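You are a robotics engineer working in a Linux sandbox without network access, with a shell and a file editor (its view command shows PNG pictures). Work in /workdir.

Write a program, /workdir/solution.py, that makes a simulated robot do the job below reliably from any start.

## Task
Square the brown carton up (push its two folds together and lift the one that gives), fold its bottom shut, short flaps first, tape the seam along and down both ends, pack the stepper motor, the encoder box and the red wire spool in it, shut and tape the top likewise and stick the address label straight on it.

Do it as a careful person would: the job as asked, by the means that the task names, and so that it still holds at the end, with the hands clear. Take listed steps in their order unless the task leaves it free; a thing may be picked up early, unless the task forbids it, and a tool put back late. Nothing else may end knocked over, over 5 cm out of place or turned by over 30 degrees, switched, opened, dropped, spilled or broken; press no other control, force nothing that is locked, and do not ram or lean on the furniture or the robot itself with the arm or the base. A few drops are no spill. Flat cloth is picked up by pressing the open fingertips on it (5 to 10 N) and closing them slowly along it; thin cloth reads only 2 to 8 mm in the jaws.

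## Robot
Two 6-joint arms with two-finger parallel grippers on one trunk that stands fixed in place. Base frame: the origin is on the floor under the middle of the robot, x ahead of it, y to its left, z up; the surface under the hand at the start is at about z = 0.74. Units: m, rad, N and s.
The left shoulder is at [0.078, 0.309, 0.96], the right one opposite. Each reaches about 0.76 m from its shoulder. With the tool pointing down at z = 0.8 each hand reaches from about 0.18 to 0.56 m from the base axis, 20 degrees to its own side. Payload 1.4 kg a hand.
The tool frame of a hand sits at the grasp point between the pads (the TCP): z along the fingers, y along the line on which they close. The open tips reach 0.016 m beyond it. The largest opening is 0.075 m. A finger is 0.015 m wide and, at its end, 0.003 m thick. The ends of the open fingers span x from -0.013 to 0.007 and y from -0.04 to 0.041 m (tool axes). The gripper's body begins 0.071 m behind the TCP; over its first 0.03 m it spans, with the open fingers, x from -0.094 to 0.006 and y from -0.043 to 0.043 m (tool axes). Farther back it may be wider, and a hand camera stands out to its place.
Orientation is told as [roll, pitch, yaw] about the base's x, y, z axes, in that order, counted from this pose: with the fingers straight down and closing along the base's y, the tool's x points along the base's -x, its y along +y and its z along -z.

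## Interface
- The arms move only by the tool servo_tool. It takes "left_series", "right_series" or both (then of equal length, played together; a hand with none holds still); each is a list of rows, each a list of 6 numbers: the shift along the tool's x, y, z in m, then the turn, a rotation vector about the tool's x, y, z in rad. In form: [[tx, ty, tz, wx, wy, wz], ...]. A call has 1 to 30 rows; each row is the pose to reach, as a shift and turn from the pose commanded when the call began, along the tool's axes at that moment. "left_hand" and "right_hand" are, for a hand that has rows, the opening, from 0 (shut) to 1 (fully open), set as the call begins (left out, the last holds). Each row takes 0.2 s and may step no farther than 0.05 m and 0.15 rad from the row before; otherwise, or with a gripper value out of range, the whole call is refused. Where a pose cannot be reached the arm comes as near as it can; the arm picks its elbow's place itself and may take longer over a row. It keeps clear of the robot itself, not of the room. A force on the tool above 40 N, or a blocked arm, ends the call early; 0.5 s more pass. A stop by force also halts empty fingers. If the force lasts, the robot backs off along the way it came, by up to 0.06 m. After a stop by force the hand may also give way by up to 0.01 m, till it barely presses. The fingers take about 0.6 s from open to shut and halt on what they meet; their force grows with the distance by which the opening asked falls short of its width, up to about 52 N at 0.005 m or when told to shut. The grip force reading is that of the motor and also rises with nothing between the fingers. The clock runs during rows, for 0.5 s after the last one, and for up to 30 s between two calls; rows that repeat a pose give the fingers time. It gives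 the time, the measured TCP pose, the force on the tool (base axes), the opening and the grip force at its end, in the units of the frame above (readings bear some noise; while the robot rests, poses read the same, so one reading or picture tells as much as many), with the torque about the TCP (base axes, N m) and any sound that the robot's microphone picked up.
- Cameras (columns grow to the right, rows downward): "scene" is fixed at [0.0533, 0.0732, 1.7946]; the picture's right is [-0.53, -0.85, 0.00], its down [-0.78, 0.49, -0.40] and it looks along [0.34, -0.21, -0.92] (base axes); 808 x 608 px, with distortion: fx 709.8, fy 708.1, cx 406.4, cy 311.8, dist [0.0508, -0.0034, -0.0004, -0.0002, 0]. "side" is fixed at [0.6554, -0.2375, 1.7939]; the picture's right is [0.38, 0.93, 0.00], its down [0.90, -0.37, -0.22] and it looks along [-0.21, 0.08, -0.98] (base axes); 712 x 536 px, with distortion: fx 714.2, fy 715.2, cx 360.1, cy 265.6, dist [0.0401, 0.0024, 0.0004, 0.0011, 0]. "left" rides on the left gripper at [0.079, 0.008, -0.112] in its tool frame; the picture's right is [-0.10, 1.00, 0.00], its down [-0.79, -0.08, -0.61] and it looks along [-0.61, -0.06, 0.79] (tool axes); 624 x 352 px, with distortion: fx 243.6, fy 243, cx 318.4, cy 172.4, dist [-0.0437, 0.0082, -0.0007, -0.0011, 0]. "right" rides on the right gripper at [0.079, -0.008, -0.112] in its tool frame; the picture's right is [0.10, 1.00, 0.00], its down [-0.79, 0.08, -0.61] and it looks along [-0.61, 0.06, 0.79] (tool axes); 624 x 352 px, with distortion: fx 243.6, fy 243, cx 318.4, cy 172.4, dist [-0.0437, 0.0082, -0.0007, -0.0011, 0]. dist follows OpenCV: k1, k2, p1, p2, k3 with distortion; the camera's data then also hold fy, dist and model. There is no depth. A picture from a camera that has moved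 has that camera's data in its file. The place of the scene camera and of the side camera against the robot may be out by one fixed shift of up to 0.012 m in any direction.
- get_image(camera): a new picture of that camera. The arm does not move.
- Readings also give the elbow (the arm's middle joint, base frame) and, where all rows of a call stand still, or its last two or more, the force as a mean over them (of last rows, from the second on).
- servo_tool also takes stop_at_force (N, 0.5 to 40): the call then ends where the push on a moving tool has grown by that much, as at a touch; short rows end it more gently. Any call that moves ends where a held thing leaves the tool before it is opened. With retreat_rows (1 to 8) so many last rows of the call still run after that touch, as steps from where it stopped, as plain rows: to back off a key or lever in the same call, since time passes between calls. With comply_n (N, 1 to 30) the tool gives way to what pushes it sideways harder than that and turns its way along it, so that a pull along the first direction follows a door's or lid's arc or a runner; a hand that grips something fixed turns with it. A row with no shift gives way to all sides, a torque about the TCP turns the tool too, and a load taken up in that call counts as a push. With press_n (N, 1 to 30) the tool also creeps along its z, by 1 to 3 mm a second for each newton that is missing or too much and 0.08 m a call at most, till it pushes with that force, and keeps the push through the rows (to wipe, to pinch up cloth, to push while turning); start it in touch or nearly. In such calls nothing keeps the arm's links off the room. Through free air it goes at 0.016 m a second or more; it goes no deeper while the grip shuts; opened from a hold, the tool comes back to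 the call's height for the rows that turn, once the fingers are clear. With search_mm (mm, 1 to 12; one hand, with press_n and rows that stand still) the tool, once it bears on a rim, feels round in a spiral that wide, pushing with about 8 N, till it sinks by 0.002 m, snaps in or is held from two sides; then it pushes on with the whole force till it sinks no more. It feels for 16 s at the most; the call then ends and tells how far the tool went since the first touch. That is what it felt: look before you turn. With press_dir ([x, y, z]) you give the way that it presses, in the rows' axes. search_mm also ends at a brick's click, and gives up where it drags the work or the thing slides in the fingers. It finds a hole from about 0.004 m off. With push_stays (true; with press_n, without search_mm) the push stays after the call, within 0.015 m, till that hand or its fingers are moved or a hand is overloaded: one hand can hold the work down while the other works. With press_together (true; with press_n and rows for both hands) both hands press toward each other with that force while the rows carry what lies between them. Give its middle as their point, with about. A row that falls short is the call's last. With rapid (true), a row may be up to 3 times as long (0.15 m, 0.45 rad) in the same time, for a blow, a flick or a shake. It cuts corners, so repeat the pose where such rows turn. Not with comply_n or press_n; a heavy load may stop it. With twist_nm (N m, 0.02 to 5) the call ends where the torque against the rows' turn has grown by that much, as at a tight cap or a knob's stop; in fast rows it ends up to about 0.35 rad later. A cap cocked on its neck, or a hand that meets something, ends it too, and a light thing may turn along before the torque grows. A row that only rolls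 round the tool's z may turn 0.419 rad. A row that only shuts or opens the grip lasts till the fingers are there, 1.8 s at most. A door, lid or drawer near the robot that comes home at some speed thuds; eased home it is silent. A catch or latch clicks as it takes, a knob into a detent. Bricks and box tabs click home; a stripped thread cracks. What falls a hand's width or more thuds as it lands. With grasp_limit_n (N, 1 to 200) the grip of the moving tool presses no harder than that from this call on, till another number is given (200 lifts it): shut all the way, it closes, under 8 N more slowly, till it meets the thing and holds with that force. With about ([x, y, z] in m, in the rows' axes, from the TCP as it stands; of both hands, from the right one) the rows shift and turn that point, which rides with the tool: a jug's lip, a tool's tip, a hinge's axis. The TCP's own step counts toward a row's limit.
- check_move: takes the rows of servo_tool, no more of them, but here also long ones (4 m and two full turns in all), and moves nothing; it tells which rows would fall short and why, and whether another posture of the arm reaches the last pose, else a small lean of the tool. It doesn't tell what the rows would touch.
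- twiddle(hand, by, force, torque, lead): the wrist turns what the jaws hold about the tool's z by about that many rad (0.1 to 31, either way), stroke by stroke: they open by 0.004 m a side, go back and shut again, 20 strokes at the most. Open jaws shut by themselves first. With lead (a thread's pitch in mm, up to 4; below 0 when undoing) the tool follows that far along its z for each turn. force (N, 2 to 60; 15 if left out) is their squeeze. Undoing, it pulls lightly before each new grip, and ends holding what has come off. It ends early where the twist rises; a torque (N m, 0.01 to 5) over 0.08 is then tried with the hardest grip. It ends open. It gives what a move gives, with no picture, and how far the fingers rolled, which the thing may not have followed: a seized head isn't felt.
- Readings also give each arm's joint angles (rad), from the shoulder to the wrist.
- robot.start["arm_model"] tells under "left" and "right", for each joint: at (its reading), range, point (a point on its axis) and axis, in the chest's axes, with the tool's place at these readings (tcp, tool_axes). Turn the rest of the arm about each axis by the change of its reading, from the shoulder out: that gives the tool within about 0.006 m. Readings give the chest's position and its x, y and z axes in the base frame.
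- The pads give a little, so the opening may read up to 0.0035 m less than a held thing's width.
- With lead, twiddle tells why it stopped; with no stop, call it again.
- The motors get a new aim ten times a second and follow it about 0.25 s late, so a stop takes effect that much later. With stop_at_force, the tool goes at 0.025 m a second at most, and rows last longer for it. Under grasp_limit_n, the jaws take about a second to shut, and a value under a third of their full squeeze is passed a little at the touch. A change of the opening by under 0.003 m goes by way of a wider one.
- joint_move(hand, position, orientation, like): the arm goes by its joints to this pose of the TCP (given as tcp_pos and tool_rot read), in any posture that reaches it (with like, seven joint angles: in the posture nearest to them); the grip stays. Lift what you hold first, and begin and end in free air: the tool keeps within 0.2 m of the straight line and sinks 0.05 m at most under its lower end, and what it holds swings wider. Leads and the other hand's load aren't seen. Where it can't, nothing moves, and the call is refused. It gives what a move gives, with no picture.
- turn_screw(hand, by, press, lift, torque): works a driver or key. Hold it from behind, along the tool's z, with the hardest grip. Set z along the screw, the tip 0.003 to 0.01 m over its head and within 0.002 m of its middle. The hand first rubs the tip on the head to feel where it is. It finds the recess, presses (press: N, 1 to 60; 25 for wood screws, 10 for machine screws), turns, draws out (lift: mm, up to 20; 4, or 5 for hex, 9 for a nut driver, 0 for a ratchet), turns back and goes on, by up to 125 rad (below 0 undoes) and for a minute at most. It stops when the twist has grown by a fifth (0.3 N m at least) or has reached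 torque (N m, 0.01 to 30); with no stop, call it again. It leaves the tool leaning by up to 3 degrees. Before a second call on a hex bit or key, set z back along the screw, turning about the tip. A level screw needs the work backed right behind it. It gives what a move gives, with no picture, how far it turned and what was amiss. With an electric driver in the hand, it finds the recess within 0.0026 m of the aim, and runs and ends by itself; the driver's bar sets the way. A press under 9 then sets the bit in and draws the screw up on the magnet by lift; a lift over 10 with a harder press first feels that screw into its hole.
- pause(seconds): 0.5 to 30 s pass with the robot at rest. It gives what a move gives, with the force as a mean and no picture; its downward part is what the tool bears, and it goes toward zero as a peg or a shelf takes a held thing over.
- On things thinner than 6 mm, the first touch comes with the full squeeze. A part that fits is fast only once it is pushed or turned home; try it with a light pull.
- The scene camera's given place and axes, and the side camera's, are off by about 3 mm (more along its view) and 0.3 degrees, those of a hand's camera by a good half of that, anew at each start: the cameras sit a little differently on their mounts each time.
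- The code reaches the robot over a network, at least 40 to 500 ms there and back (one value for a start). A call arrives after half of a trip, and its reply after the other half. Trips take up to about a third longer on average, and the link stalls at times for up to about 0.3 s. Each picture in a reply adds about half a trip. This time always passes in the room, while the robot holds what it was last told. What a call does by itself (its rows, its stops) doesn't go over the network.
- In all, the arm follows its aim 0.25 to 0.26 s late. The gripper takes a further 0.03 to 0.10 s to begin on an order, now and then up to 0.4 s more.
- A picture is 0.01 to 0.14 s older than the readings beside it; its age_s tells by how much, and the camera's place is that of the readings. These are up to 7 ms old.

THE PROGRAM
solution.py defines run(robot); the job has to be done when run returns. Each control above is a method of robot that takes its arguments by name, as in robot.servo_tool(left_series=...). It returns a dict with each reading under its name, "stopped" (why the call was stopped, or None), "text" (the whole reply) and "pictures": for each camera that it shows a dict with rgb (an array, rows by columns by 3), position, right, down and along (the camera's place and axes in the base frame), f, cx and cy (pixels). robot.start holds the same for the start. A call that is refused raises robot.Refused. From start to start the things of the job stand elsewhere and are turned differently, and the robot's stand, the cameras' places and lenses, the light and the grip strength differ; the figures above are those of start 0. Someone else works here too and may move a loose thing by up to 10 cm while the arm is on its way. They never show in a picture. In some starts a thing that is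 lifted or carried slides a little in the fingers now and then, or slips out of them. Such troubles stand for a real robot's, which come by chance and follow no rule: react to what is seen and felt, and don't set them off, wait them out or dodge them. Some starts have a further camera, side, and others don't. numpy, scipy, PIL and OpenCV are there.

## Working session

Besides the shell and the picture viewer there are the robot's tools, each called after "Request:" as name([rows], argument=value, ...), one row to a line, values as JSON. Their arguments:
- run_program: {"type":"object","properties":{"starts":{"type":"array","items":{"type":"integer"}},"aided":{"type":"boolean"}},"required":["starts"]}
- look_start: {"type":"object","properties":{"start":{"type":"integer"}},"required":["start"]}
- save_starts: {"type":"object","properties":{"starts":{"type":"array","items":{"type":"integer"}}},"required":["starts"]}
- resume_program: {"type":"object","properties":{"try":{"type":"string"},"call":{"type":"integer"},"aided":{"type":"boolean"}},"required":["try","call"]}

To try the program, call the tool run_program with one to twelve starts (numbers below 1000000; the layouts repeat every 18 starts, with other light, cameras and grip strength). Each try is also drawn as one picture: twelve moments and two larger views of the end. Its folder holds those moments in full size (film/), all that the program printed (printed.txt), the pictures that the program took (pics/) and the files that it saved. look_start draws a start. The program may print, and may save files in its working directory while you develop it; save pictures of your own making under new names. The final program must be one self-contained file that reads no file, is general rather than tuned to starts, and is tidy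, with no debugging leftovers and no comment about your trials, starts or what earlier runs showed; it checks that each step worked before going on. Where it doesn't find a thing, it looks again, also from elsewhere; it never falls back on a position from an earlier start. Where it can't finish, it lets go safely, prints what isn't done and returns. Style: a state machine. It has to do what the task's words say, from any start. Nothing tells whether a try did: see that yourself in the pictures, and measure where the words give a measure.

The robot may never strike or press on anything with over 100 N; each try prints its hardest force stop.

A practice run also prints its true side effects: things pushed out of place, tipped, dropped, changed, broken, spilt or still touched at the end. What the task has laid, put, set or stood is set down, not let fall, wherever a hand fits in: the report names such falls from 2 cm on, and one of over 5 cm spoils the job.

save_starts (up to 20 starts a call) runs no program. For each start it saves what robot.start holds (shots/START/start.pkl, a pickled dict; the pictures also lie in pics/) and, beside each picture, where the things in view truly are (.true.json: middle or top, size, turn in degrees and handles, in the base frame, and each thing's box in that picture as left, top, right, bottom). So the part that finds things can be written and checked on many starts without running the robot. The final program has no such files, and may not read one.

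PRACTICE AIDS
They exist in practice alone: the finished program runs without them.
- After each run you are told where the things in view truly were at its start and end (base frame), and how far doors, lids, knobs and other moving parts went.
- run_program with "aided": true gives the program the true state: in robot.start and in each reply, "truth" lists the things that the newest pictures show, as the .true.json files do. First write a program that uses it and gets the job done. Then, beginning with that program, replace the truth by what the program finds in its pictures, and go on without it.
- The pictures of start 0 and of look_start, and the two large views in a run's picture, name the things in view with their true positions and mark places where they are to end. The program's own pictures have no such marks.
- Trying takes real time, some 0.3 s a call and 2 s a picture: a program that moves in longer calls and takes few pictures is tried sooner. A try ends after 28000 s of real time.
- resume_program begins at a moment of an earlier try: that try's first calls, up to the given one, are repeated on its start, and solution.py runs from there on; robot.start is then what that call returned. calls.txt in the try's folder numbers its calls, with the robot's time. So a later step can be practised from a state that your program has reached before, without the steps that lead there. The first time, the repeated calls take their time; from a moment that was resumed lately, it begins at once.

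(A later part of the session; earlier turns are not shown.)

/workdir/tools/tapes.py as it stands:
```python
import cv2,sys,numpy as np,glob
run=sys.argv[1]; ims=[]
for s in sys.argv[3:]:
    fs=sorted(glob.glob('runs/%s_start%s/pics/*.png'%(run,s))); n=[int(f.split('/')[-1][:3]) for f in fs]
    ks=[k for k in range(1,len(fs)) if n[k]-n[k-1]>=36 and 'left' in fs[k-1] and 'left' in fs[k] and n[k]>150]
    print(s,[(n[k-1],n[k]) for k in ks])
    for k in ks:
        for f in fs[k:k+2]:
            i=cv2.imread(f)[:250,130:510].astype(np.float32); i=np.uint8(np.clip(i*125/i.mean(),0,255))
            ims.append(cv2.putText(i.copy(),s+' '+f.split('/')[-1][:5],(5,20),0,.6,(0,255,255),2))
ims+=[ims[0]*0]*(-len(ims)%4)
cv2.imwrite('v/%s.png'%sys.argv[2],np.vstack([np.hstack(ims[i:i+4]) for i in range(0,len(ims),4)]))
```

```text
fold_far: the near flap is not held flat
pack: the stepper motor is no longer where it was seen
pack: the red wire spool could not be set down
Not done: the tape may still have a gap.

start 290: the program ran to its end; ended at 910 s after 476 calls; force stops 0; side effects: none; picture: runs/073_start290/film.png
truly, at the start (base frame, m): brown carton middle [0.335, -0.204, 0.742], turned -84.0 degrees; stepper motor middle [0.481, 0.156, 0.77], turned -58.0 degrees; brown carton inside top [0.296, -0.208, 0.823], turned -84.0 degrees; encoder box middle [0.371, 0.098, 0.762], turned -42.0 degrees; red wire spool middle [0.31, -0.034, 0.759], turned -121.0 degrees; address label middle [0.55, 0.029, 0.815], turned -95.0 degrees; brown carton back wall middle [0.353, -0.363, 0.751], turned to 178.0 degrees (shut 90.0, open 0.0); brown carton back bottom flap middle [0.267, -0.372, 0.751], turned to 0.0 degrees (shut 90.0, open 0.0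); brown carton left wall middle [0.332, -0.174, 0.748], turned to 2.0 degrees (shut 90.0, open 0.0); brown carton front bottom flap middle [0.249, -0.213, 0.742], turned to 0.0 degrees (shut 90.0, open 0.0); brown carton left bottom flap middle [0.25, -0.183, 0.748], turned to 0.0 degrees (shut 90.0, open 0.0); brown carton back top flap middle [0.439, -0.353, 0.751], turned to 0.0 degrees (shut 90.0, open 0.0); brown carton front top flap middle [0.421, -0.194, 0.742], turned to 0.0 degrees (shut 90.0, open 0.0); brown carton left top flap middle [0.414, -0.165, 0.748], turned to 0.0 degrees (shut 90.0, open 0.0); red tape gun middle [0.444, -0.561, 0.769], turned 10.0 degrees
truly, at the end (base frame, m): brown carton middle [0.497, -0.108, 0.787], turned -55.0 degrees; stepper motor middle [0.39, -0.096, 0.777], turned 20.0 degrees; brown carton inside top [0.43, -0.155, 0.748], turned -55.0 degrees; encoder box middle [0.457, -0.216, 0.77], turned -46.0 degrees; red wire spool middle [0.425, -0.146, 0.764], turned -37.0 degrees; address label middle [0.445, -0.115, 0.835], turned -146.0 degrees; red tape gun middle [0.451, -0.567, 0.769], turned 16.0 degrees; brown carton back wall middle [0.363, -0.202, 0.787], turned to 90.3 degrees (shut 90.0, open 0.0); brown carton back top flap middle [0.397, -0.179, 0.833], turned to 90.0 degrees (shut 90.0, open 0.0); brown carton right top flap middle [0.471, -0.214, 0.829], turned to 90.0 degrees (shut 90.0, open 0.0); brown carton right wall middle [0.494, -0.247, 0.787], turned to 89.7 degrees (shut 90.0, open 0.0); brown carton back bottom flap middle [0.397, -0.179, 0.742], turned to 90.0 degrees (shut 90.0, open 0.0); brown carton front top flap middle [0.464, -0.132, 0.833], turned to 90.2 degrees (shut 90.0, open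 0.0); brown carton left top flap middle [0.39, -0.097, 0.829], turned to 90.0 degrees (shut 90.0, open 0.0)
truly, parts that move: brown carton back wall turns from 90 (shut) to 0 (open) degrees: 178 at the start, 45 to 178 on the way, 90.3 at the end; brown carton back bottom flap turns from 90 (shut) to 0 (open) degrees: 0 at the start, 0 to 90.3 on the way, 90 at the end; brown carton left wall turns from 90 (shut) to 0 (open) degrees: 2 at the start, 2 to 135 on the way, 89.7 at the end; brown carton front bottom flap turns from 90 (shut) to 0 (open) degrees: 0 at the start, 0 to 90.3 on the way, 90 at the end; brown carton left bottom flap turns from 90 (shut) to 0 (open) degrees: 0 at the start, 0 to 131.6 on the way, 89.7 at the end; brown carton back top flap turns from 90 (shut) to 0 (open) degrees: 0 at the start, -0.3 to 90.3 on the way, 90 at the end; brown carton front top flap turns from 90 (shut) to 0 (open) degrees: 0 at the start, -3.2 to 90.3 on the way, 90.2 at the end; brown carton left top flap turns from 90 (shut) to 0 (open) degrees: 0 at the start, -78.5 to 115 on the way, 90 at the end

start 291: the program ran to its end; ended at 1097 s after 514 calls; force stops 0; side effects: none; picture: runs/073_start291/film.png
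truly, at the start (base frame, m): brown carton middle [0.387, -0.095, 0.742], turned -64.0 degrees; stepper motor middle [0.44, 0.177, 0.77], turned -176.0 degrees; brown carton inside top [0.351, -0.113, 0.823], turned -64.0 degrees; encoder box middle [0.278, 0.196, 0.762], turned -15.0 degrees; red wire spool middle [0.344, 0.103, 0.759], turned -45.0 degrees; address label middle [0.588, 0.142, 0.815], turned -115.0 degrees; brown carton left bottom flap middle [0.299, -0.105, 0.748], turned to 0.0 degrees (shut 90.0, open 0.0); brown carton front bottom flap middle [0.309, -0.133, 0.742], turned to 0.0 degrees (shut 90.0, open 0.0); brown carton left wall middle [0.373, -0.068, 0.748], turned to 2.0 degrees (shut 90.0, open 0.0); brown carton back bottom flap middle [0.38, -0.277, 0.751], turned to 0.0 degrees (shut 90.0, open 0.0); brown carton left top flap middle [0.447, -0.032, 0.748], turned to 0.0 degrees (shut 90.0, open 0.0); brown carton back wall middle [0.458, -0.238, 0.751], turned to 178.0 degrees (shut 90.0, open 0.0); brown carton front top flap middle [0.464, -0.057, 0.742], turned to 0.0 degrees (shut 90.0, open 0.0); brown carton right bottom flap middle [0.397, -0.302, 0.745], turned to -0.0 degrees (shut 90.0, open 0.0); brown carton right wall middle [0.471, -0.266, 0.745], turned to 2.0 degrees (shut 90.0, open 0.0); brown carton back top flap middle [0.535, -0.2, 0.751], turned to 0.0 degrees (shut 90.0, open 0.0)
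truly, at the end (base frame, m): brown carton middle [0.5, -0.11, 0.787], turned -55.0 degrees; stepper motor middle [0.386, -0.092, 0.777], turned -68.0 degrees; brown carton inside top [0.432, -0.156, 0.748], turned -55.0 degrees; encoder box middle [0.474, -0.215, 0.77], turned -46.0 degrees; red wire spool middle [0.427, -0.155, 0.764], turned 19.0 degrees; address label middle [0.451, -0.116, 0.835], turned -146.0 degrees; red tape gun middle [0.452, -0.52, 0.769], turned 18.0 degrees; brown carton back wall middle [0.369, -0.208, 0.787], turned to 92.4 degrees (shut 90.0, open 0.0); brown carton back top flap middle [0.402, -0.185, 0.833], turned to 89.9 degrees (shut 90.0, open 0.0); brown carton right top flap middle [0.473, -0.219, 0.829], turned to 89.7 degrees (shut 90.0, open 0.0); brown carton right wall middle [0.497, -0.251, 0.787], turned to 87.6 degrees (shut 90.0, open 0.0); brown carton back bottom flap middle [0.402, -0.185, 0.742], turned to 90.0 degrees (shut 90.0, open 0.0); brown carton front top flap middle [0.466, -0.133, 0.833], turned to 90.0 degrees (shut 90.0, open 0.0); brown carton left top flap middle [0.395, -0.1, 0.829], turned to 89.7 degrees (shut 90.0, open 0.0)
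truly, parts that move: brown carton left bottom flap turns from 90 (shut) to 0 (open) degrees: 0 at the start, 0 to 133.4 on the way, 89.7 at the end; brown carton front bottom flap turns from 90 (shut) to 0 (open) degrees: 0 at the start, 0 to 90.3 on the way, 90 at the end; brown carton left wall turns from 90 (shut) to 0 (open) degrees: 2 at the start, 2 to 135 on the way, 87.6 at the end; brown carton back bottom flap turns from 90 (shut) to 0 (open) degrees: 0 at the start, 0 to 90.3 on the way, 90 at the end; brown carton left top flap turns from 90 (shut) to 0 (open) degrees: 0 at the start, -77.6 to 118.5 on the way, 89.7 at the end; brown carton back wall turns from 90 (shut) to 0 (open) degrees: 178 at the start, 45 to 178 on the way, 92.4 at the end; brown carton front top flap turns from 90 (shut) to 0 (open) degrees: 0 at the start, -2.7 to 90.3 on the way, 90 at the end; brown carton right bottom flap turns from 90 (shut) to 0 (open) degrees: -0 at the start, -0 to 137.9 on the way, 89.7 at the end
pack: a move ended early: stopped in row 7 (right hand): the held thing left the tool; the commanded pose is now the measured one
pack: the stepper motor is no longer where it was seen

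start 292: the program ran to its end; ended at 985 s after 508 calls; force stops 1, the hardest at 40 N; side effects: none; picture: runs/073_start292/film.png
truly, at the start (base frame, m): brown carton middle [0.503, -0.122, 0.742], turned -71.0 degrees; stepper motor middle [0.682, -0.048, 0.77], turned -71.0 degrees; brown carton inside top [0.466, -0.136, 0.823], turned -71.0 degrees; encoder box middle [0.506, 0.149, 0.762], turned 149.0 degrees; red wire spool middle [0.405, 0.048, 0.759], turned 105.0 degrees; address label middle [0.664, 0.167, 0.815], turned -70.0 degrees; brown carton left bottom flap middle [0.416, -0.121, 0.748], turned to 0.0 degrees (shut 90.0, open 0.0); brown carton front bottom flap middle [0.422, -0.151, 0.742], turned to 0.0 degrees (shut 90.0, open 0.0); brown carton left wall middle [0.493, -0.094, 0.748], turned to 2.0 degrees (shut 90.0, open 0.0); brown carton back bottom flap middle [0.475, -0.302, 0.751], turned to 0.0 degrees (shut 90.0, open 0.0); brown carton right bottom flap middle [0.489, -0.329, 0.745], turned to -0.0 degrees (shut 90.0, open 0.0); brown carton left top flap middle [0.571, -0.067, 0.748], turned to 0.0 degrees (shut 90.0, open 0.0); brown carton back wall middle [0.557, -0.273, 0.751], turned to 178.0 degrees (shut 90.0, open 0.0); brown carton front top flap middle [0.585, -0.094, 0.742], turned to 0.0 degrees (shut 90.0, open 0.0); brown carton right wall middle [0.567, -0.302, 0.745], turned to 2.0 degrees (shut 90.0, open 0.0); brown carton back top flap middle [0.638, -0.245, 0.751], turned to 0.0 degrees (shut 90.0, open 0.0)
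truly, at the end (base frame, m): brown carton middle [0.498, -0.104, 0.787], turned -54.0 degrees; stepper motor middle [0.391, -0.093, 0.777], turned 27.0 degrees; brown carton inside top [0.432, -0.152, 0.748], turned -54.0 degrees; encoder box middle [0.465, -0.215, 0.77], turned 136.0 degrees; red wire spool middle [0.429, -0.147, 0.764], turned -99.0 degrees; address label middle [0.447, -0.113, 0.835], turned -144.0 degrees; brown carton back wall middle [0.369, -0.205, 0.787], turned to 92.4 degrees (shut 90.0, open 0.0); red tape gun middle [0.545, -0.518, 0.769], turned 28.0 degrees; brown carton back top flap middle [0.402, -0.181, 0.833], turned to 90.0 degrees (shut 90.0, open 0.0); brown carton right top flap middle [0.474, -0.213, 0.829], turned to 90.0 degrees (shut 90.0, open 0.0); brown carton right wall middle [0.499, -0.245, 0.787], turned to 87.6 degrees (shut 90.0, open 0.0); brown carton back bottom flap middle [0.402, -0.181, 0.742], turned to 90.0 degrees (shut 90.0, open 0.0); brown carton front top flap middle [0.465, -0.127, 0.833], turned to 90.2 degrees (shut 90.0, open 0.0)
truly, parts that move: brown carton left bottom flap turns from 90 (shut) to 0 (open) degrees: 0 at the start, 0 to 131.8 on the way, 89.7 at the end; brown carton front bottom flap turns from 90 (shut) to 0 (open) degrees: 0 at the start, 0 to 90.3 on the way, 90 at the end; brown carton left wall turns from 90 (shut) to 0 (open) degrees: 2 at the start, 2 to 135 on the way, 87.6 at the end; brown carton back bottom flap turns from 90 (shut) to 0 (open) degrees: 0 at the start, -1.4 to 90.3 on the way, 90 at the end; brown carton right bottom flap turns from 90 (shut) to 0 (open) degrees: -0 at the start, -0 to 138.7 on the way, 89.7 at the end; brown carton left top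 flap turns from 90 (shut) to 0 (open) degrees: 0 at the start, -80.5 to 116.9 on the way, 90 at the end; brown carton back wall turns from 90 (shut) to 0 (open) degrees: 178 at the start, 45 to 178 on the way, 92.4 at the end; brown carton front top flap turns from 90 (shut) to 0 (open) degrees: 0 at the start, -3.1 to 90.3 on the way, 90.2 at the end
make_room: the encoder box is no longer where it was seen

start 293: the program ran to its end; ended at 1014 s after 509 calls; force stops 0; side effects: none; picture: runs/073_start293/film.png
truly, at the start (base frame, m): brown carton middle [0.48, -0.173, 0.742], turned -96.0 degrees; stepper motor middle [0.556, 0.174, 0.77], turned -166.0 degrees; brown carton inside top [0.441, -0.169, 0.823], turned -96.0 degrees; encoder box middle [0.445, 0.126, 0.762], turned -138.0 degrees; red wire spool middle [0.588, 0.006, 0.759], turned -85.0 degrees; address label middle [0.7, 0.055, 0.815], turned -89.0 degrees; brown carton left bottom flap middle [0.401, -0.134, 0.748], turned to 0.0 degrees (shut 90.0, open 0.0); brown carton front bottom flap middle [0.394, -0.164, 0.742], turned to 0.0 degrees (shut 90.0, open 0.0); brown carton back bottom flap middle [0.377, -0.323, 0.751], turned to 0.0 degrees (shut 90.0, open 0.0); brown carton left wall middle [0.483, -0.143, 0.748], turned to 2.0 degrees (shut 90.0, open 0.0); brown carton right bottom flap middle [0.377, -0.353, 0.745], turned to -0.0 degrees (shut 90.0, open 0.0); brown carton back wall middle [0.463, -0.332, 0.751], turned to 178.0 degrees (shut 90.0, open 0.0); brown carton right wall middle [0.459, -0.362, 0.745], turned to 2.0 degrees (shut 90.0, open 0.0); brown carton left top flap middle [0.565, -0.152, 0.748], turned to 0.0 degrees (shut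 90.0, open 0.0); brown carton front top flap middle [0.566, -0.183, 0.742], turned to 0.0 degrees (shut 90.0, open 0.0); brown carton back top flap middle [0.548, -0.342, 0.751], turned to 0.0 degrees (shut 90.0, open 0.0)
truly, at the end (base frame, m): brown carton middle [0.501, -0.104, 0.787], turned -53.0 degrees; stepper motor middle [0.396, -0.097, 0.777], turned -63.0 degrees; brown carton inside top [0.436, -0.153, 0.748], turned -53.0 degrees; encoder box middle [0.471, -0.213, 0.77], turned 136.0 degrees; red wire spool middle [0.434, -0.148, 0.764], turned -3.0 degrees; address label middle [0.45, -0.114, 0.835], turned -142.0 degrees; brown carton back wall middle [0.374, -0.208, 0.787], turned to 92.4 degrees (shut 90.0, open 0.0); brown carton back top flap middle [0.407, -0.184, 0.833], turned to 90.0 degrees (shut 90.0, open 0.0); brown carton right top flap middle [0.479, -0.214, 0.829], turned to 89.9 degrees (shut 90.0, open 0.0); red tape gun middle [0.558, -0.566, 0.769], turned 25.0 degrees; brown carton right wall middle [0.505, -0.245, 0.787], turned to 87.6 degrees (shut 90.0, open 0.0); brown carton back bottom flap middle [0.407, -0.184, 0.742], turned to 90.0 degrees (shut 90.0, open 0.0); brown carton front top flap middle [0.468, -0.129, 0.833], turned to 90.2 degrees (shut 90.0, open 0.0); brown carton left top flap middle [0.396, -0.098, 0.829], turned to 89.9 degrees (shut 90.0, open 0.0)
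truly, parts that move: brown carton left bottom flap turns from 90 (shut) to 0 (open) degrees: 0 at the start, 0 to 127.6 on the way, 89.7 at the end; brown carton front bottom flap turns from 90 (shut) to 0 (open) degrees: 0 at the start, 0 to 90.3 on the way, 90 at the end; brown carton back bottom flap turns from 90 (shut) to 0 (open) degrees: 0 at the start, 0 to 90.3 on the way, 90 at the end; brown carton left wall turns from 90 (shut) to 0 (open) degrees: 2 at the start, 2 to 135 on the way, 87.6 at the end; brown carton right bottom flap turns from 90 (shut) to 0 (open) degrees: -0 at the start, -0 to 139 on the way, 89.7 at the end; brown carton back wall turns from 90 (shut) to 0 (open) degrees: 178 at the start, 45 to 178 on the way, 92.4 at the end; brown carton right wall turns from 90 (shut) to 0 (open) degrees: 2 at the start, 2 to 135 on the way, 87.6 at the end; brown carton left top flap turns from 90 (shut) to 0 (open) degrees: 0 at the start, -69.7 to 115.7 on the way, 89.9 at the end

start 294: the program ran to its end; ended at 1019 s after 501 calls; force stops 0; side effects: none; picture: runs/073_start294/film.png
truly, at the start (base frame, m): brown carton middle [0.468, -0.158, 0.742], turned -98.0 degrees; stepper motor middle [0.332, 0.115, 0.77], turned 41.0 degrees; brown carton inside top [0.429, -0.152, 0.823], turned -98.0 degrees; encoder box middle [0.535, 0.058, 0.762], turned -140.0 degrees; red wire spool middle [0.627, -0.021, 0.759], turned -4.0 degrees; address label middle [0.625, 0.092, 0.815], turned -88.0 degrees; brown carton front bottom flap middle [0.382, -0.146, 0.742], turned to 0.0 degrees (shut 90.0, open 0.0); brown carton back bottom flap middle [0.361, -0.304, 0.751], turned to 0.0 degrees (shut 90.0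, open 0.0); brown carton left bottom flap middle [0.39, -0.117, 0.748], turned to 0.0 degrees (shut 90.0, open 0.0); brown carton right bottom flap middle [0.36, -0.335, 0.745], turned to -0.0 degrees (shut 90.0, open 0.0); brown carton left wall middle [0.472, -0.128, 0.748], turned to 2.0 degrees (shut 90.0, open 0.0); brown carton back wall middle [0.446, -0.316, 0.751], turned to 178.0 degrees (shut 90.0, open 0.0); brown carton left top flap middle [0.554, -0.139, 0.748], turned to 0.0 degrees (shut 90.0, open 0.0); brown carton front top flap middle [0.554, -0.169, 0.742], turned to 0.0 degrees (shut 90.0, open 0.0); brown carton back top flap middle [0.532, -0.328, 0.751], turned to 0.0 degrees (shut 90.0, open 0.0)
truly, at the end (base frame, m): brown carton middle [0.489, -0.105, 0.787], turned -56.0 degrees; stepper motor middle [0.382, -0.093, 0.777], turned 115.0 degrees; brown carton inside top [0.421, -0.151, 0.748], turned -56.0 degrees; encoder box middle [0.449, -0.214, 0.77], turned 134.0 degrees; red wire spool middle [0.421, -0.142, 0.764], turned -25.0 degrees; address label middle [0.435, -0.111, 0.835], turned -146.0 degrees; red tape gun middle [0.5, -0.569, 0.769], turned 19.0 degrees; brown carton back wall middle [0.357, -0.202, 0.787], turned to 92.4 degrees (shut 90.0, open 0.0); brown carton back top flap middle [0.391, -0.179, 0.833], turned to 90.0 degrees (shut 90.0, open 0.0); brown carton right top flap middle [0.461, -0.214, 0.829], turned to 89.9 degrees (shut 90.0, open 0.0); brown carton right wall middle [0.485, -0.247, 0.787], turned to 87.6 degrees (shut 90.0, open 0.0); brown carton back bottom flap middle [0.391, -0.179, 0.742], turned to 90.0 degrees (shut 90.0, open 0.0); brown carton front top flap middle [0.455, -0.128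, 0.833], turned to 90.2 degrees (shut 90.0, open 0.0); brown carton left top flap middle [0.385, -0.094, 0.829], turned to 89.9 degrees (shut 90.0, open 0.0)
truly, parts that move: brown carton front bottom flap turns from 90 (shut) to 0 (open) degrees: 0 at the start, 0 to 90.3 on the way, 90 at the end; brown carton back bottom flap turns from 90 (shut) to 0 (open) degrees: 0 at the start, -1 to 90.3 on the way, 90 at the end; brown carton left bottom flap turns from 90 (shut) to 0 (open) degrees: 0 at the start, 0 to 134.4 on the way, 89.7 at the end; brown carton right bottom flap turns from 90 (shut) to 0 (open) degrees: -0 at the start, -0 to 138.8 on the way, 89.7 at the end; brown carton left wall turns from 90 (shut) to 0 (open) degrees: 2 at the start, 2 to 135 on the way, 87.6 at the end; brown carton back wall turns from 90 (shut) to 0 (open) degrees: 178 at the start, 45 to 178 on the way, 92.4 at the end; brown carton left top flap turns from 90 (shut) to 0 (open) degrees: 0 at the start, -76.5 to 116 on the way, 89.9 at the end; brown carton front top flap turns from 90 (shut) to 0 (open) degrees: 0 at the start, -3.9 to 90.3 on the way, 90.2 at the end

start 295: the program ran to its end; ended at 1106 s after 512 calls; force stops 1, the hardest at 40 N; side effects: none; picture: runs/073_start295/film.png
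truly, at the start (base frame, m): brown carton middle [0.463, -0.17, 0.742], turned -53.0 degrees; stepper motor middle [0.362, 0.009, 0.77], turned -91.0 degrees; brown carton inside top [0.431, -0.194, 0.823], turned -53.0 degrees; encoder box middle [0.448, 0.041, 0.762], turned 127.0 degrees; red wire spool middle [0.569, 0.056, 0.759], turned -63.0 degrees; address label middle [0.615, -0.08, 0.815], turned -86.0 degrees; brown carton left bottom flap middle [0.379, -0.196, 0.748], turned to 0.0 degrees (shut 90.0, open 0.0); brown carton front bottom flap middle [0.394, -0.222, 0.742], turned to 0.0 degrees (shut 90.0, open 0.0); brown carton left wall middle [0.445, -0.146, 0.748], turned to 2.0 degrees (shut 90.0, open 0.0); brown carton back bottom flap middle [0.49, -0.35, 0.751], turned to 0.0 degrees (shut 90.0, open 0.0); brown carton left top flap middle [0.511, -0.097, 0.748], turned to 0.0 degrees (shut 90.0, open 0.0); brown carton right bottom flap middle [0.511, -0.372, 0.745], turned to -0.0 degrees (shut 90.0, open 0.0); brown carton back wall middle [0.559, -0.298, 0.751], turned to 178.0 degrees (shut 90.0, open 0.0); brown carton front top flap middle [0.532, -0.118, 0.742], turned to 0.0 degrees (shut 90.0, open 0.0); brown carton back top flap middle [0.628, -0.246, 0.751], turned to 0.0 degrees (shut 90.0, open 0.0); label feeder middle [0.65, -0.078, 0.777], turned -86.0 degrees
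truly, at the end (base frame, m): brown carton middle [0.51, -0.203, 0.787], turned -71.0 degrees; stepper motor middle [0.405, -0.156, 0.777], turned 98.0 degrees; brown carton inside top [0.433, -0.23, 0.748], turned -71.0 degrees; encoder box middle [0.447, -0.302, 0.77], turned 120.0 degrees; red wire spool middle [0.427, -0.228, 0.764], turned -40.0 degrees; address label middle [0.461, -0.193, 0.835], turned -163.0 degrees; brown carton right top flap middle [0.455, -0.301, 0.829], turned to 89.9 degrees (shut 90.0, open 0.0); brown carton back top flap middle [0.396, -0.249, 0.833], turned to 89.9 degrees (shut 90.0, open 0.0); brown carton back wall middle [0.357, -0.263, 0.787], turned to 92.4 degrees (shut 90.0, open 0.0); brown carton right wall middle [0.47, -0.339, 0.787], turned to 87.6 degrees (shut 90.0, open 0.0); red tape gun middle [0.496, -0.62, 0.769], turned 16.0 degrees; brown carton back bottom flap middle [0.396, -0.249, 0.742], turned to 90.0 degrees (shut 90.0, open 0.0); brown carton front top flap middle [0.472, -0.216, 0.833], turned to 90.2 degrees (shut 90.0, open 0.0); brown carton left top flap middle [0.412, -0.165, 0.829], turned to 89.9 degrees (shut 90.0, open 0.0); brown carton front bottom flap middle [0.472, -0.217, 0.742], turned to 90.0 degrees (shut 90.0, open 0.0); brown carton left bottom flap middle [0.412, -0.165, 0.745], turned to 89.7 degrees (shut 90.0, open 0.0)
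truly, parts that move: brown carton left bottom flap turns from 90 (shut) to 0 (open) degrees: 0 at the start, 0 to 128.7 on the way, 89.7 at the end; brown carton front bottom flap turns from 90 (shut) to 0 (open) degrees: 0 at the start, 0 to 90.3 on the way, 90 at the end; brown carton left wall turns from 90 (shut) to 0 (open) degrees: 2 at the start, 2 to 135 on the way, 87.6 at the end; brown carton back bottom flap turns from 90 (shut) to 0 (open) degrees: 0 at the start, 0 to 90.3 on the way, 90 at the end; brown carton left top flap turns from 90 (shut) to 0 (open) degrees: 0 at the start, -73.5 to 118.3 on the way, 89.9 at the end; brown carton right bottom flap turns from 90 (shut) to 0 (open) degrees: -0 at the start, -0 to 139 on the way, 89.7 at the end; brown carton back wall turns from 90 (shut) to 0 (open) degrees: 178 at the start, 45 to 178 on the way, 92.4 at the end; brown carton front top flap turns from 90 (shut) to 0 (open) degrees: 0 at the start, -3.4 to 90.3 on the way, 90.2 at the end

start 296: the program ran to its end; ended at 550 s after 229 calls; force stops 0; side effects: spares carton front bottom is still touched; picture: runs/073_start296/film.png
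truly, at the start (base frame, m): brown carton middle [0.511, -0.137, 0.742], turned -70.0 degrees; stepper motor middle [0.525, 0.07, 0.77], turned 166.0 degrees; brown carton inside top [0.474, -0.15, 0.823], turned -70.0 degrees; encoder box middle [0.482, 0.178, 0.762], turned -6.0 degrees; red wire spool middle [0.599, 0.172, 0.759], turned -170.0 degrees; address label middle [0.703, 0.131, 0.815], turned -113.0 degrees; brown carton left bottom flap middle [0.424, -0.136, 0.748], turned to 0.0 degrees (shut 90.0, open 0.0); brown carton front bottom flap middle [0.43, -0.166, 0.742], turned to 0.0 degrees (shut 90.0, open 0.0); brown carton left wall middle [0.501, -0.108, 0.748], turned to 2.0 degrees (shut 90.0, open 0.0); brown carton back bottom flap middle [0.484, -0.316, 0.751], turned to 0.0 degrees (shut 90.0, open 0.0); brown carton left top flap middle [0.579, -0.08, 0.748], turned to 0.0 degrees (shut 90.0, open 0.0); brown carton right bottom flap middle [0.498, -0.343, 0.745], turned to -0.0 degrees (shut 90.0, open 0.0); brown carton front top flap middle [0.593, -0.107, 0.742], turned to 0.0 degrees (shut 90.0, open 0.0); brown carton back wall middle [0.566, -0.287, 0.751], turned to 178.0 degrees (shut 90.0, open 0.0); brown carton right wall middle [0.576, -0.316, 0.745], turned to 2.0 degrees (shut 90.0, open 0.0); brown carton back top flap middle [0.647, -0.258, 0.751], turned to 0.0 degrees (shut 90.0, open 0.0)
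truly, at the end (base frame, m): brown carton middle [0.209, -0.131, 0.784], turned -90.0 degrees; stepper motor middle [0.406, 0.181, 0.77], turned -91.0 degrees; brown carton inside top [0.255, -0.131, 0.862], turned -90.0 degrees; encoder box middle [0.482, 0.183, 0.762], turned -1.0 degrees; red wire spool middle [0.599, 0.172, 0.759], turned -170.0 degrees; address label middle [0.703, 0.131, 0.815], turned -113.0 degrees; brown carton right bottom flap middle [0.23, -0.26, 0.896], turned to 0.1 degrees (shut 90.0, open 0.0); brown carton right wall middle [0.275, -0.26, 0.828], turned to 77.6 degrees (shut 90.0, open 0.0); brown carton back bottom flap middle [0.294, -0.165, 0.944], turned to 0.1 degrees (shut 90.0, open 0.0); brown carton right top flap middle [0.321, -0.26, 0.759], turned to 0.2 degrees (shut 90.0, open 0.0); brown carton back wall middle [0.342, -0.165, 0.872], turned to 102.4 degrees (shut 90.0, open 0.0); brown carton front bottom flap middle [0.162, -0.131, 0.856], turned to 1.4 degrees (shut 90.0, open 0.0); brown carton back top flap middle [0.389, -0.165, 0.8], turned to 1.0 degrees (shut 90.0, open 0.0); red tape gun middle [0.594, -0.511, 0.769], turned 10.0 degrees
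truly, parts that move: brown carton left bottom flap turns from 90 (shut) to 0 (open) degrees: 0 at the start, 0 to 0 on the way, 0 at the end; brown carton front bottom flap turns from 90 (shut) to 0 (open) degrees: 0 at the start, 0 to 1.7 on the way, 1.4 at the end; brown carton left wall turns from 90 (shut) to 0 (open) degrees: 2 at the start, 2 to 135 on the way, 77.7 at the end; brown carton back bottom flap turns from 90 (shut) to 0 (open) degrees: 0 at the start, 0 to 0.1 on the way, 0.1 at the end; brown carton left top flap turns from 90 (shut) to 0 (open) degrees: 0 at the start, 0 to 1.3 on the way, 0.8 at the end; brown carton right bottom flap turns from 90 (shut) to 0 (open) degrees: -0 at the start, -0 to 0.1 on the way, 0.1 at the end; brown carton front top flap turns from 90 (shut) to 0 (open) degrees: 0 at the start, 0 to 0.9 on the way, 0.4 at the end; brown carton back wall turns from 90 (shut) to 0 (open) degrees: 178 at the start, 45 to 178 on the way, 102.4 at the end
raise_fold: the fingertips have missed the folds
stand_up: the carton is not to be made out
stand_up: the carton is not to be made out
stand_up: the carton is not to be made out
stand_up: the carton is not to be made out
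stand_up: the carton is not to be made out
stand_up: the carton is not to be made out
stand_up: the carton is not to be made out
Not done: the step "stand up", and all that follows it.

start 297: the program ran to its end; ended at 1064 s after 522 calls; force stops 2, the hardest at 40 N; side effects: none; picture: runs/073_start297/film.png
truly, at the start (base frame, m): brown carton middle [0.445, -0.132, 0.742], turned -93.0 degrees; stepper motor middle [0.292, 0.22, 0.77], turned 103.0 degrees; brown carton inside top [0.405, -0.13, 0.823], turned -93.0 degrees; encoder box middle [0.417, 0.087, 0.762], turned -56.0 degrees; red wire spool middle [0.306, 0.139, 0.759], turned -20.0 degrees; address label middle [0.563, 0.11, 0.815], turned -90.0 degrees; brown carton back bottom flap middle [0.351, -0.288, 0.751], turned to 0.0 degrees (shut 90.0, open 0.0); brown carton front bottom flap middle [0.358, -0.128, 0.742], turned to 0.0 degrees (shut 90.0, open 0.0); brown carton left bottom flap middle [0.364, -0.098, 0.748], turned to 0.0 degrees (shut 90.0, open 0.0); brown carton right bottom flap middle [0.353, -0.318, 0.745], turned to -0.0 degrees (shut 90.0, open 0.0); brown carton back wall middle [0.437, -0.292, 0.751], turned to 178.0 degrees (shut 90.0, open 0.0); brown carton left wall middle [0.446, -0.102, 0.748], turned to 2.0 degrees (shut 90.0, open 0.0); brown carton right wall middle [0.436, -0.322, 0.745], turned to 2.0 degrees (shut 90.0, open 0.0); brown carton back top flap middle [0.523, -0.296, 0.751], turned to 0.0 degrees (shut 90.0, open 0.0); brown carton front top flap middle [0.531, -0.136, 0.742], turned to 0.0 degrees (shut 90.0, open 0.0); brown carton left top flap middle [0.528, -0.106, 0.748], turned to 0.0 degrees (shut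 90.0, open 0.0)
truly, at the end (base frame, m): brown carton middle [0.505, -0.104, 0.787], turned -54.0 degrees; stepper motor middle [0.397, -0.092, 0.777], turned 116.0 degrees; brown carton inside top [0.439, -0.152, 0.748], turned -54.0 degrees; encoder box middle [0.472, -0.212, 0.77], turned -44.0 degrees; red wire spool middle [0.436, -0.147, 0.764], turned 82.0 degrees; address label middle [0.457, -0.113, 0.835], turned -144.0 degrees; red tape gun middle [0.46, -0.52, 0.769], turned 18.0 degrees; brown carton back wall middle [0.376, -0.205, 0.787], turned to 92.4 degrees (shut 90.0, open 0.0); brown carton back top flap middle [0.409, -0.181, 0.833], turned to 90.0 degrees (shut 90.0, open 0.0); brown carton right top flap middle [0.481, -0.213, 0.829], turned to 89.9 degrees (shut 90.0, open 0.0); brown carton right wall middle [0.506, -0.245, 0.787], turned to 87.6 degrees (shut 90.0, open 0.0); brown carton back bottom flap middle [0.409, -0.181, 0.742], turned to 90.0 degrees (shut 90.0, open 0.0); brown carton front top flap middle [0.472, -0.128, 0.833], turned to 90.2 degrees (shut 90.0, open 0.0); brown carton left top flap middle [0.4, -0.096, 0.829], turned to 89.9 degrees (shut 90.0, open 0.0)
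truly, parts that move: brown carton back bottom flap turns from 90 (shut) to 0 (open) degrees: 0 at the start, -2 to 90.3 on the way, 90 at the end; brown carton front bottom flap turns from 90 (shut) to 0 (open) degrees: 0 at the start, 0 to 90.3 on the way, 90 at the end; brown carton left bottom flap turns from 90 (shut) to 0 (open) degrees: 0 at the start, 0 to 131.6 on the way, 89.7 at the end; brown carton right bottom flap turns from 90 (shut) to 0 (open) degrees: -0 at the start, -0 to 136.9 on the way, 89.7 at the end; brown carton back wall turns from 90 (shut) to 0 (open) degrees: 178 at the start, 45 to 178 on the way, 92.4 at the end; brown carton left wall turns from 90 (shut) to 0 (open) degrees: 2 at the start, 2 to 135 on the way, 87.6 at the end; brown carton right wall turns from 90 (shut) to 0 (open) degrees: 2 at the start, 2 to 135 on the way, 87.6 at the end; brown carton back top flap turns from 90 (shut) to 0 (open) degrees: 0 at the start, 0 to 90.3 on the way, 90 at the end
raise_fold: a move ended early: out of reach
pack: the stepper motor is no longer where it was seen
pack: a move ended early: stopped in row 5 (left hand): the held thing left the tool; the commanded pose is now the measured one

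start 298: the program ran to its end; ended at 1116 s after 521 calls; force stops 0; side effects: none; picture: runs/073_start298/film.png
truly, at the start (base frame, m): brown carton middle [0.45, -0.11, 0.742], turned -90.0 degrees; stepper motor middle [0.615, 0.005, 0.77], turned -65.0 degrees; brown carton inside top [0.41, -0.11, 0.823], turned -90.0 degrees; encoder box middle [0.308, 0.22, 0.762], turned 65.0 degrees; red wire spool middle [0.505, 0.165, 0.759], turned 92.0 degrees; address label middle [0.575, 0.145, 0.815], turned -90.0 degrees; brown carton left bottom flap middle [0.368, -0.08, 0.748], turned to 0.0 degrees (shut 90.0, open 0.0); brown carton front bottom flap middle [0.364, -0.11, 0.742], turned to 0.0 degrees (shut 90.0, open 0.0); brown carton left wall middle [0.45, -0.08, 0.748], turned to 2.0 degrees (shut 90.0, open 0.0); brown carton back bottom flap middle [0.364, -0.27, 0.751], turned to 0.0 degrees (shut 90.0, open 0.0); brown carton right bottom flap middle [0.368, -0.3, 0.745], turned to -0.0 degrees (shut 90.0, open 0.0); brown carton back wall middle [0.45, -0.27, 0.751], turned to 178.0 degrees (shut 90.0, open 0.0); brown carton left top flap middle [0.532, -0.08, 0.748], turned to 0.0 degrees (shut 90.0, open 0.0); brown carton front top flap middle [0.536, -0.11, 0.742], turned to 0.0 degrees (shut 90.0, open 0.0); brown carton right wall middle [0.45, -0.3, 0.745], turned to 2.0 degrees (shut 90.0, open 0.0); brown carton back top flap middle [0.536, -0.27, 0.751], turned to 0.0 degrees (shut 90.0, open 0.0)
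truly, at the end (base frame, m): brown carton middle [0.5, -0.11, 0.787], turned -54.0 degrees; stepper motor middle [0.388, -0.102, 0.777], turned -63.0 degrees; brown carton inside top [0.434, -0.158, 0.748], turned -54.0 degrees; encoder box middle [0.47, -0.215, 0.77], turned -44.0 degrees; red wire spool middle [0.429, -0.153, 0.764], turned 134.0 degrees; address label middle [0.451, -0.113, 0.835], turned -144.0 degrees; red tape gun middle [0.497, -0.516, 0.769], turned 24.0 degrees; brown carton back wall middle [0.368, -0.207, 0.787], turned to 90.3 degrees (shut 90.0, open 0.0); brown carton back top flap middle [0.401, -0.183, 0.833], turned to 89.8 degrees (shut 90.0, open 0.0); brown carton right top flap middle [0.475, -0.216, 0.829], turned to 89.9 degrees (shut 90.0, open 0.0); brown carton right wall middle [0.499, -0.249, 0.787], turned to 89.7 degrees (shut 90.0, open 0.0); brown carton back bottom flap middle [0.401, -0.183, 0.742], turned to 90.0 degrees (shut 90.0, open 0.0); brown carton front top flap middle [0.467, -0.134, 0.833], turned to 90.2 degrees (shut 90.0, open 0.0); brown carton left top flap middle [0.392, -0.101, 0.829], turned to 89.9 degrees (shut 90.0, open 0.0)
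truly, parts that move: brown carton left bottom flap turns from 90 (shut) to 0 (open) degrees: 0 at the start, 0 to 137 on the way, 89.7 at the end; brown carton front bottom flap turns from 90 (shut) to 0 (open) degrees: 0 at the start, -1.5 to 90.3 on the way, 90 at the end; brown carton left wall turns from 90 (shut) to 0 (open) degrees: 2 at the start, 2 to 135 on the way, 89.7 at the end; brown carton back bottom flap turns from 90 (shut) to 0 (open) degrees: 0 at the start, -1.5 to 90.3 on the way, 90 at the end; brown carton right bottom flap turns from 90 (shut) to 0 (open) degrees: -0 at the start, -0 to 134.9 on the way, 89.7 at the end; brown carton back wall turns from 90 (shut) to 0 (open) degrees: 178 at the start, 45 to 178 on the way, 90.3 at the end; brown carton left top flap turns from 90 (shut) to 0 (open) degrees: 0 at the start, -78.7 to 115.8 on the way, 89.9 at the end; brown carton front top flap turns from 90 (shut) to 0 (open) degrees: 0 at the start, -4.4 to 90.3 on the way, 90.2 at the end
The label is not on the carton.
```

```bash
cd /workdir; cmp solution.py old/final_072.py && echo same; python3 tools/tapes.py 073 a 289 286 288 290; ls runs/073_start296; cat runs/073_start296/printed.txt | head -40
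```

```text
same
289 [(262, 305), (546, 593), (606, 652), (665, 711), (725, 771), (784, 830)]
286 [(261, 305), (482, 525)]
288 [(219, 263), (446, 490)]
290 [(229, 273), (431, 473)]
calls.txt
film
film.png
pics
printed.txt
solution.py
raise_fold: the fingertips have missed the folds
stand_up: the carton is not to be made out
stand_up: the carton is not to be made out
stand_up: the carton is not to be made out
stand_up: the carton is not to be made out
stand_up: the carton is not to be made out
stand_up: the carton is not to be made out
stand_up: the carton is not to be made out
Not done: the step "stand up", and all that follows it.
```

```bash
cd /workdir; grep -n "def " src/job.py; grep -n "def stand_up" -A95 src/job.py
```

```text
12:    def __init__(self, robot):
18:    def limb(self, side, opening=None):
22:    def boxes(self, but=()):
27:    def obstacles(self, side=None, but=()):
32:    def travel(self, side, goal, opening=None, but=(), speed=0.22):
43:    def park(self, *sides):
49:    def look(self, side, target, distances, slope=30, bearing=None):
63:    def shoot(self, camera):
66:    def overview(self, turn):
79:    def free_cells(self, margin, but=()):
86:    def locate(self, name, views):
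99:    def accept(self, name, fit):
108:    def sight(self, name, sides, distances):
117:    def sight_item(self, name):
132:    def examine(self, guesses=None, sides=SIDES, folds=0.1):
139:        def best(guesses):
157:    def flaps_may_be(self, *folds):
161:    def top_colours(self, T, xs, ys):
173:    def stance_seen(self):
183:    def seam_taped(self):
195:    def fallen_in(self):
205:    def trace(self, name, fit):
227:def grasps(name):
241:def place_of(T):
245:def load_of(name, grasp):
251:def gun_at(S, roller, lean):
257:def label_spot(carton, side):
262:def label_way(carton, side, grasp):
278:    def __init__(self, robot):
284:    def work(self, state='survey'):
288:    def step(self, state):
301:    def recover(self):
323:    def give_up(self, state):
334:    def survey(self):
339:    def flat_spot(self):
346:    def work_spot(self, yaw=90):
349:    def wanted_room(self):
360:    def spare_room(self, name):
363:    def make_room(self):
372:    def clear_away(self, name):
380:    def give_room(self, name):
382:        def apart(carton, but):
396:    def set_aside(self, name, least):
416:    def slots(self, name, carton):
429:    def endings(self, side, name, goals):
441:    def choose_grasp(self, side, name, place, endings, boxes, ways=None):
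454:    def shift(self, name, goals, least=-1.0):
474:    def raised(self, side, T, height, middle=None):
481:    def find_from_above(self, side, name, T):
494:    def take(self, side, name, T, grasp):
512:    def grip_squarely(self, side, name, twist):
526:    def put(self, side, goal, height=0.06, middle=None, early=0.016):
548:    def let_go(self, side, opening, height=0.06, middle=None):
553:    def align(self):
587:    def both_to(self, goals, openings):
589:        def room(side):
598:    def backstop(self, F, reach, tilt):
603:    def touch_table(self, poses):
613:    def raise_fold(self):
631:        def push(angle, force, lift=1.0):
636:        def span():
658:    def both(self, steps, speed, **options):
661:    def square_up(self):
674:        def corner(degrees, tilt, right=0.0, up=0.0):
682:        def press(degrees, push, down, right=0.0):
706:    def end_grasp(self, side, path, offset, spins):
720:    def carry(self, stance, place):
737:        def hold(k, off, force=0.0, shift=0.0):
755:    def bring(self, yaw):
765:    def stand_up(self):
787:    def on_short_flap(self, side, face, folds, tilts):
796:    def fold_short(self):
822:    def spread(self):
851:    def on_lid(self, x, y, z, force=0.0, tilt=46, turn=10):
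856:    def fold_long(self):
868:        def pin(side, roll, opening, y, force=0.0, out=0.0, up=0.0):
874:        def pins(y=0.03, **where):
900:    def fold_far(self):
925:    def turn(self):
932:    def at_gun(self, poses):
938:    def sight_gun(self):
945:    def take_gun(self):
954:    def tape(self):
961:        def aim(x, z, lean, fx=0, fz=0):
965:        def roll(free, *points, speed=0.05, rest=0):
1024:    def beside_seam(self, S, grasp):
1039:    def return_gun(self):
1043:    def fetch_gun(self):
1061:    def tip_gun(self, G):
1069:    def drag_gun(self, place):
1075:    def stroke_gun(self, tips):
1087:    def restore_gun(self, leeway):
1098:    def check_seam(self):
1111:    def lay_gun(self):
1116:    def flare(self):
1134:    def pack(self):
1158:    def label_grasp(self, carton):
1166:    def take_label(self):
1198:    def pinch(self):
1203:    def on_label(self, xs, boxes):
1211:    def pin_label(self, tips, x):
1219:    def stick_label(self):
1253:    def press_label(self):
1269:    def check_label(self):
1283:    def tidy(self):
1293:    def best(self, side, tip, Rs, opening=0.0):
765:    def stand_up(self):
766-        """Turns the carton so that its open end is up."""
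767-        if self.doubts:
768-            self.examine(self.doubts)
769-            if self.carton.sealed:
770-                self.carton = self.carton.turned(self.stance_seen())
771-            elif self.carton.stance != STANDING and self.carton.numbers[3] * self.doubts[0].numbers[3] < 0:
772-                # Its walls lean the other way than before: so it has swung past upright, and its ends have changed places.
773-                self.carton = self.carton._replace(stance=-self.carton.stance).changed(shear=-self.carton.numbers[3])
774-            self.doubts = []
775-        if self.carton.stance == STANDING:
776-            return 'flare' if self.carton.sealed else 'fold_short'
777-        now = self.carton.stance
778-        # Laid on its side, the carton may rock towards the table's edge; so that is done farther in.
779-        spot = self.work_spot()
780-        spot[0] = max(spot[0], self.front + 0.14 * (now == UPENDED))
781-        stances = (max(now, LYING), STANDING) if self.carton.sealed else (now, STANDING, -now)
782-        self.doubts = [self.carton] + [self.carton._replace(stance=stance).changed(place=spot) for stance in stances]
783-        if not (self.carry(now - math.copysign(math.pi / 2, now), spot) or self.carry(now, self.work_spot())):
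784-            raise Trouble('the hands have no room to take the carton')
785-        return 'stand_up'
786-
787-    def on_short_flap(self, side, face, folds, tilts):
788-        """A hand's closed tips on the outer (1) or inner (-1) face of the short flap on its side, at these folds."""
789-        bearing = heading(-self.carton.hinge(END[side], 0)[:3, 0])
790-        strokes = [[tip_at(apply(self.carton.hinge(END[side], rad(fold)), [0.005 * face, 0, 0.058 - 0.003 * face]), tilted(bearing + OUT[side] * rad(turn), rad(tilt)))
791-                    for fold, tilt in zip(folds, tilts)] for turn in (15, 5, 25, -5, 35, 45, 55)]
792-        marks = [min(self.limb(side, 0).rate([shifted(way[0], 0, 0, 0.05 * (face < 0))] + way, TRUNK)[1].min(), 0.7) for way in strokes]
793-        self.note(side, describe(strokes[np.argmax(marks)][0]), max(marks))
794-        return strokes[np.argmax(marks)]
795-
796-    def fold_short(self):
797-        """Folds both short flaps far down into the carton, so that they stay well inclined."""
798-        bot = self.bot
799-        self.examine()
800-        if self.bring(90):
801-            return 'fold_short'
802-        self.carton = self.carton.changed(shear=0)
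803-        folds = np.linspace(*((-75, 140) if self.carton.sealed else (-35, 160)), 9)
804-        ways = {s: self.on_short_flap(s, 1, folds, np.interp(folds, (0, 90, 135), (60, 44, 29))) for s in SIDES}
805-        self.both_to({s: ways[s][0] for s in SIDES}, dict.fromkeys(SIDES, 0.0))
806-        bot.settle({s: ways[s][0] for s in SIDES})
807-        upright, halfway, before = np.argmin(abs(folds)), np.argmin(abs(folds - 60)), self.carton
808-        bot.move({s: ways[s][1:halfway + 1] for s in SIDES}, 0.1)
809-        self.note('half', *[gap(bot.pose(s), ways[s][halfway])[0] for s in SIDES])
810-        jammed = any(gap(bot.pose(s), ways[s][halfway])[0] > 0.035 for s in SIDES)
811-        if not jammed:
812-            bot.move({s: ways[s][halfway + 1:] + ways[s][-1:] for s in SIDES}, 0.1, rest=2)
813-        self.note('short')
814-        bot.move({s: (ways[s][upright:upright + 1] if jammed else ways[s][-3:3:-1]) + [shifted(ways[s][upright - jammed], 0, 0, 0.03)] for s in SIDES}, 0.13)
815-        self.carton = before.changed(folds=np.radians((-10, 0, -10, 0) if jammed else SHORT_IN))
816-        self.examine()
817-        if (abs(self.carton.numbers - before.numbers)[:4] < [0.025, 0.025, rad(12), rad(8)]).all():
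818-            return 'spread' if jammed else 'fold_long'
819-        self.carton = self.carton.changed(folds=0)
820-        return 'fold_short'
821-
822-    def spread(self):
823-        """Bends the long flaps a little outward: if one leans in, it bars the way of the short ones.
824-
825-        The left jaws fork the near flap, which also holds the carton while the right fingertips push the far one."""
826-        bot = self.bot
827-        self.examine()
828-        if self.bring(90):
829-            return 'spread'
830-        S, boxes = self.carton.rim(), self.obstacles(None, [CARTON])
831-        grip = frame([BOARD / 2, -0.055, FLAP - 0.014], tilted(math.pi / 2, rad(42)))
832-        fork = [shifted(self.carton.hinge(NEAR_SIDE, rad(fold)) @ grip, 0, 0, up) for fold, up in ((0, .05), (0, 0), (-26, 0), (-8, 0), (-8, .05))]
833-        boxes += [self.limb('left', 0.05).body(bot.arm['left'].solve(fork[1])[0])]
834-        Rs = S[:3, :3] @ orientations(range(-60, -9, 10), (42, 48), (0,))
835-        push = self.limb('right', 0).chain([(tip_at(apply(S, [-0.06, -y, z]), Rs), boxes + self.carton.boxes() * (y < 0.05))
836-                                            for y, z in ((.045, .11), (.045, .058), (.1, .054))])
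837-        self.note('spread', describe(push[0]), describe(push[-1]), str(self.limb('right', 0).rate(np.array(push), boxes)[1].round(2)), str(self.limb('left', .05).rate(np.array(fork), self.obstacles(None))[1].round(2)), str(self.limb('right', 0).clearance(bot.arm['right'].solve(np.array(push))[0], boxes[-1:]).min(1).round(3)))
838-        self.both_to({'left': fork[0], 'right': push[0]}, {'left': 0.05, 'right': 0.0})
839-        bot.settle({'left': fork[0], 'right': push[0]})
840-        bot.move({s: shifted(bot.aim(s), 0, 0, -0.05) for s in SIDES}, 0.1)
841-        bot.grip({'left': 0.005}, 4)
842-        self.note('forked')
843-        bot.move({'left': bot.arm['left'].loaded(fork[2], -3 * EZ), 'right': bot.arm['right'].loaded(push[2], -3 * S[:3, 1])}, 0.06, rest=2)
844-        self.note('spread')
845-        bot.move({'left': fork[3], 'right': push[1]}, 0.1)
846-        bot.grip({'left': 0.05}, 3)
847-        bot.move({'left': fork[4], 'right': push[0]})
848-        self.examined = None
849-        return 'fold_short'
850-
851-    def on_lid(self, x, y, z, force=0.0, tilt=46, turn=10):
852-        """The left fingertips over the carton's rim, pressing down with this force."""
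853-        S = self.carton.rim()
854-        return self.bot.arm['left'].loaded(tip_at(apply(S, [x, y, z]), S[:3, :3] @ tilted(math.pi + rad(turn), rad(tilt))), -force * EZ)
855-
856-    def fold_long(self):
857-        """Pins the short flaps down, folds the near flap over them and then the far one."""
858-        bot = self.bot
859-        self.examine(self.flaps_may_be(SHORT_IN, NEAR_IN, AJAR))
860-        if self.carton.folded():
```

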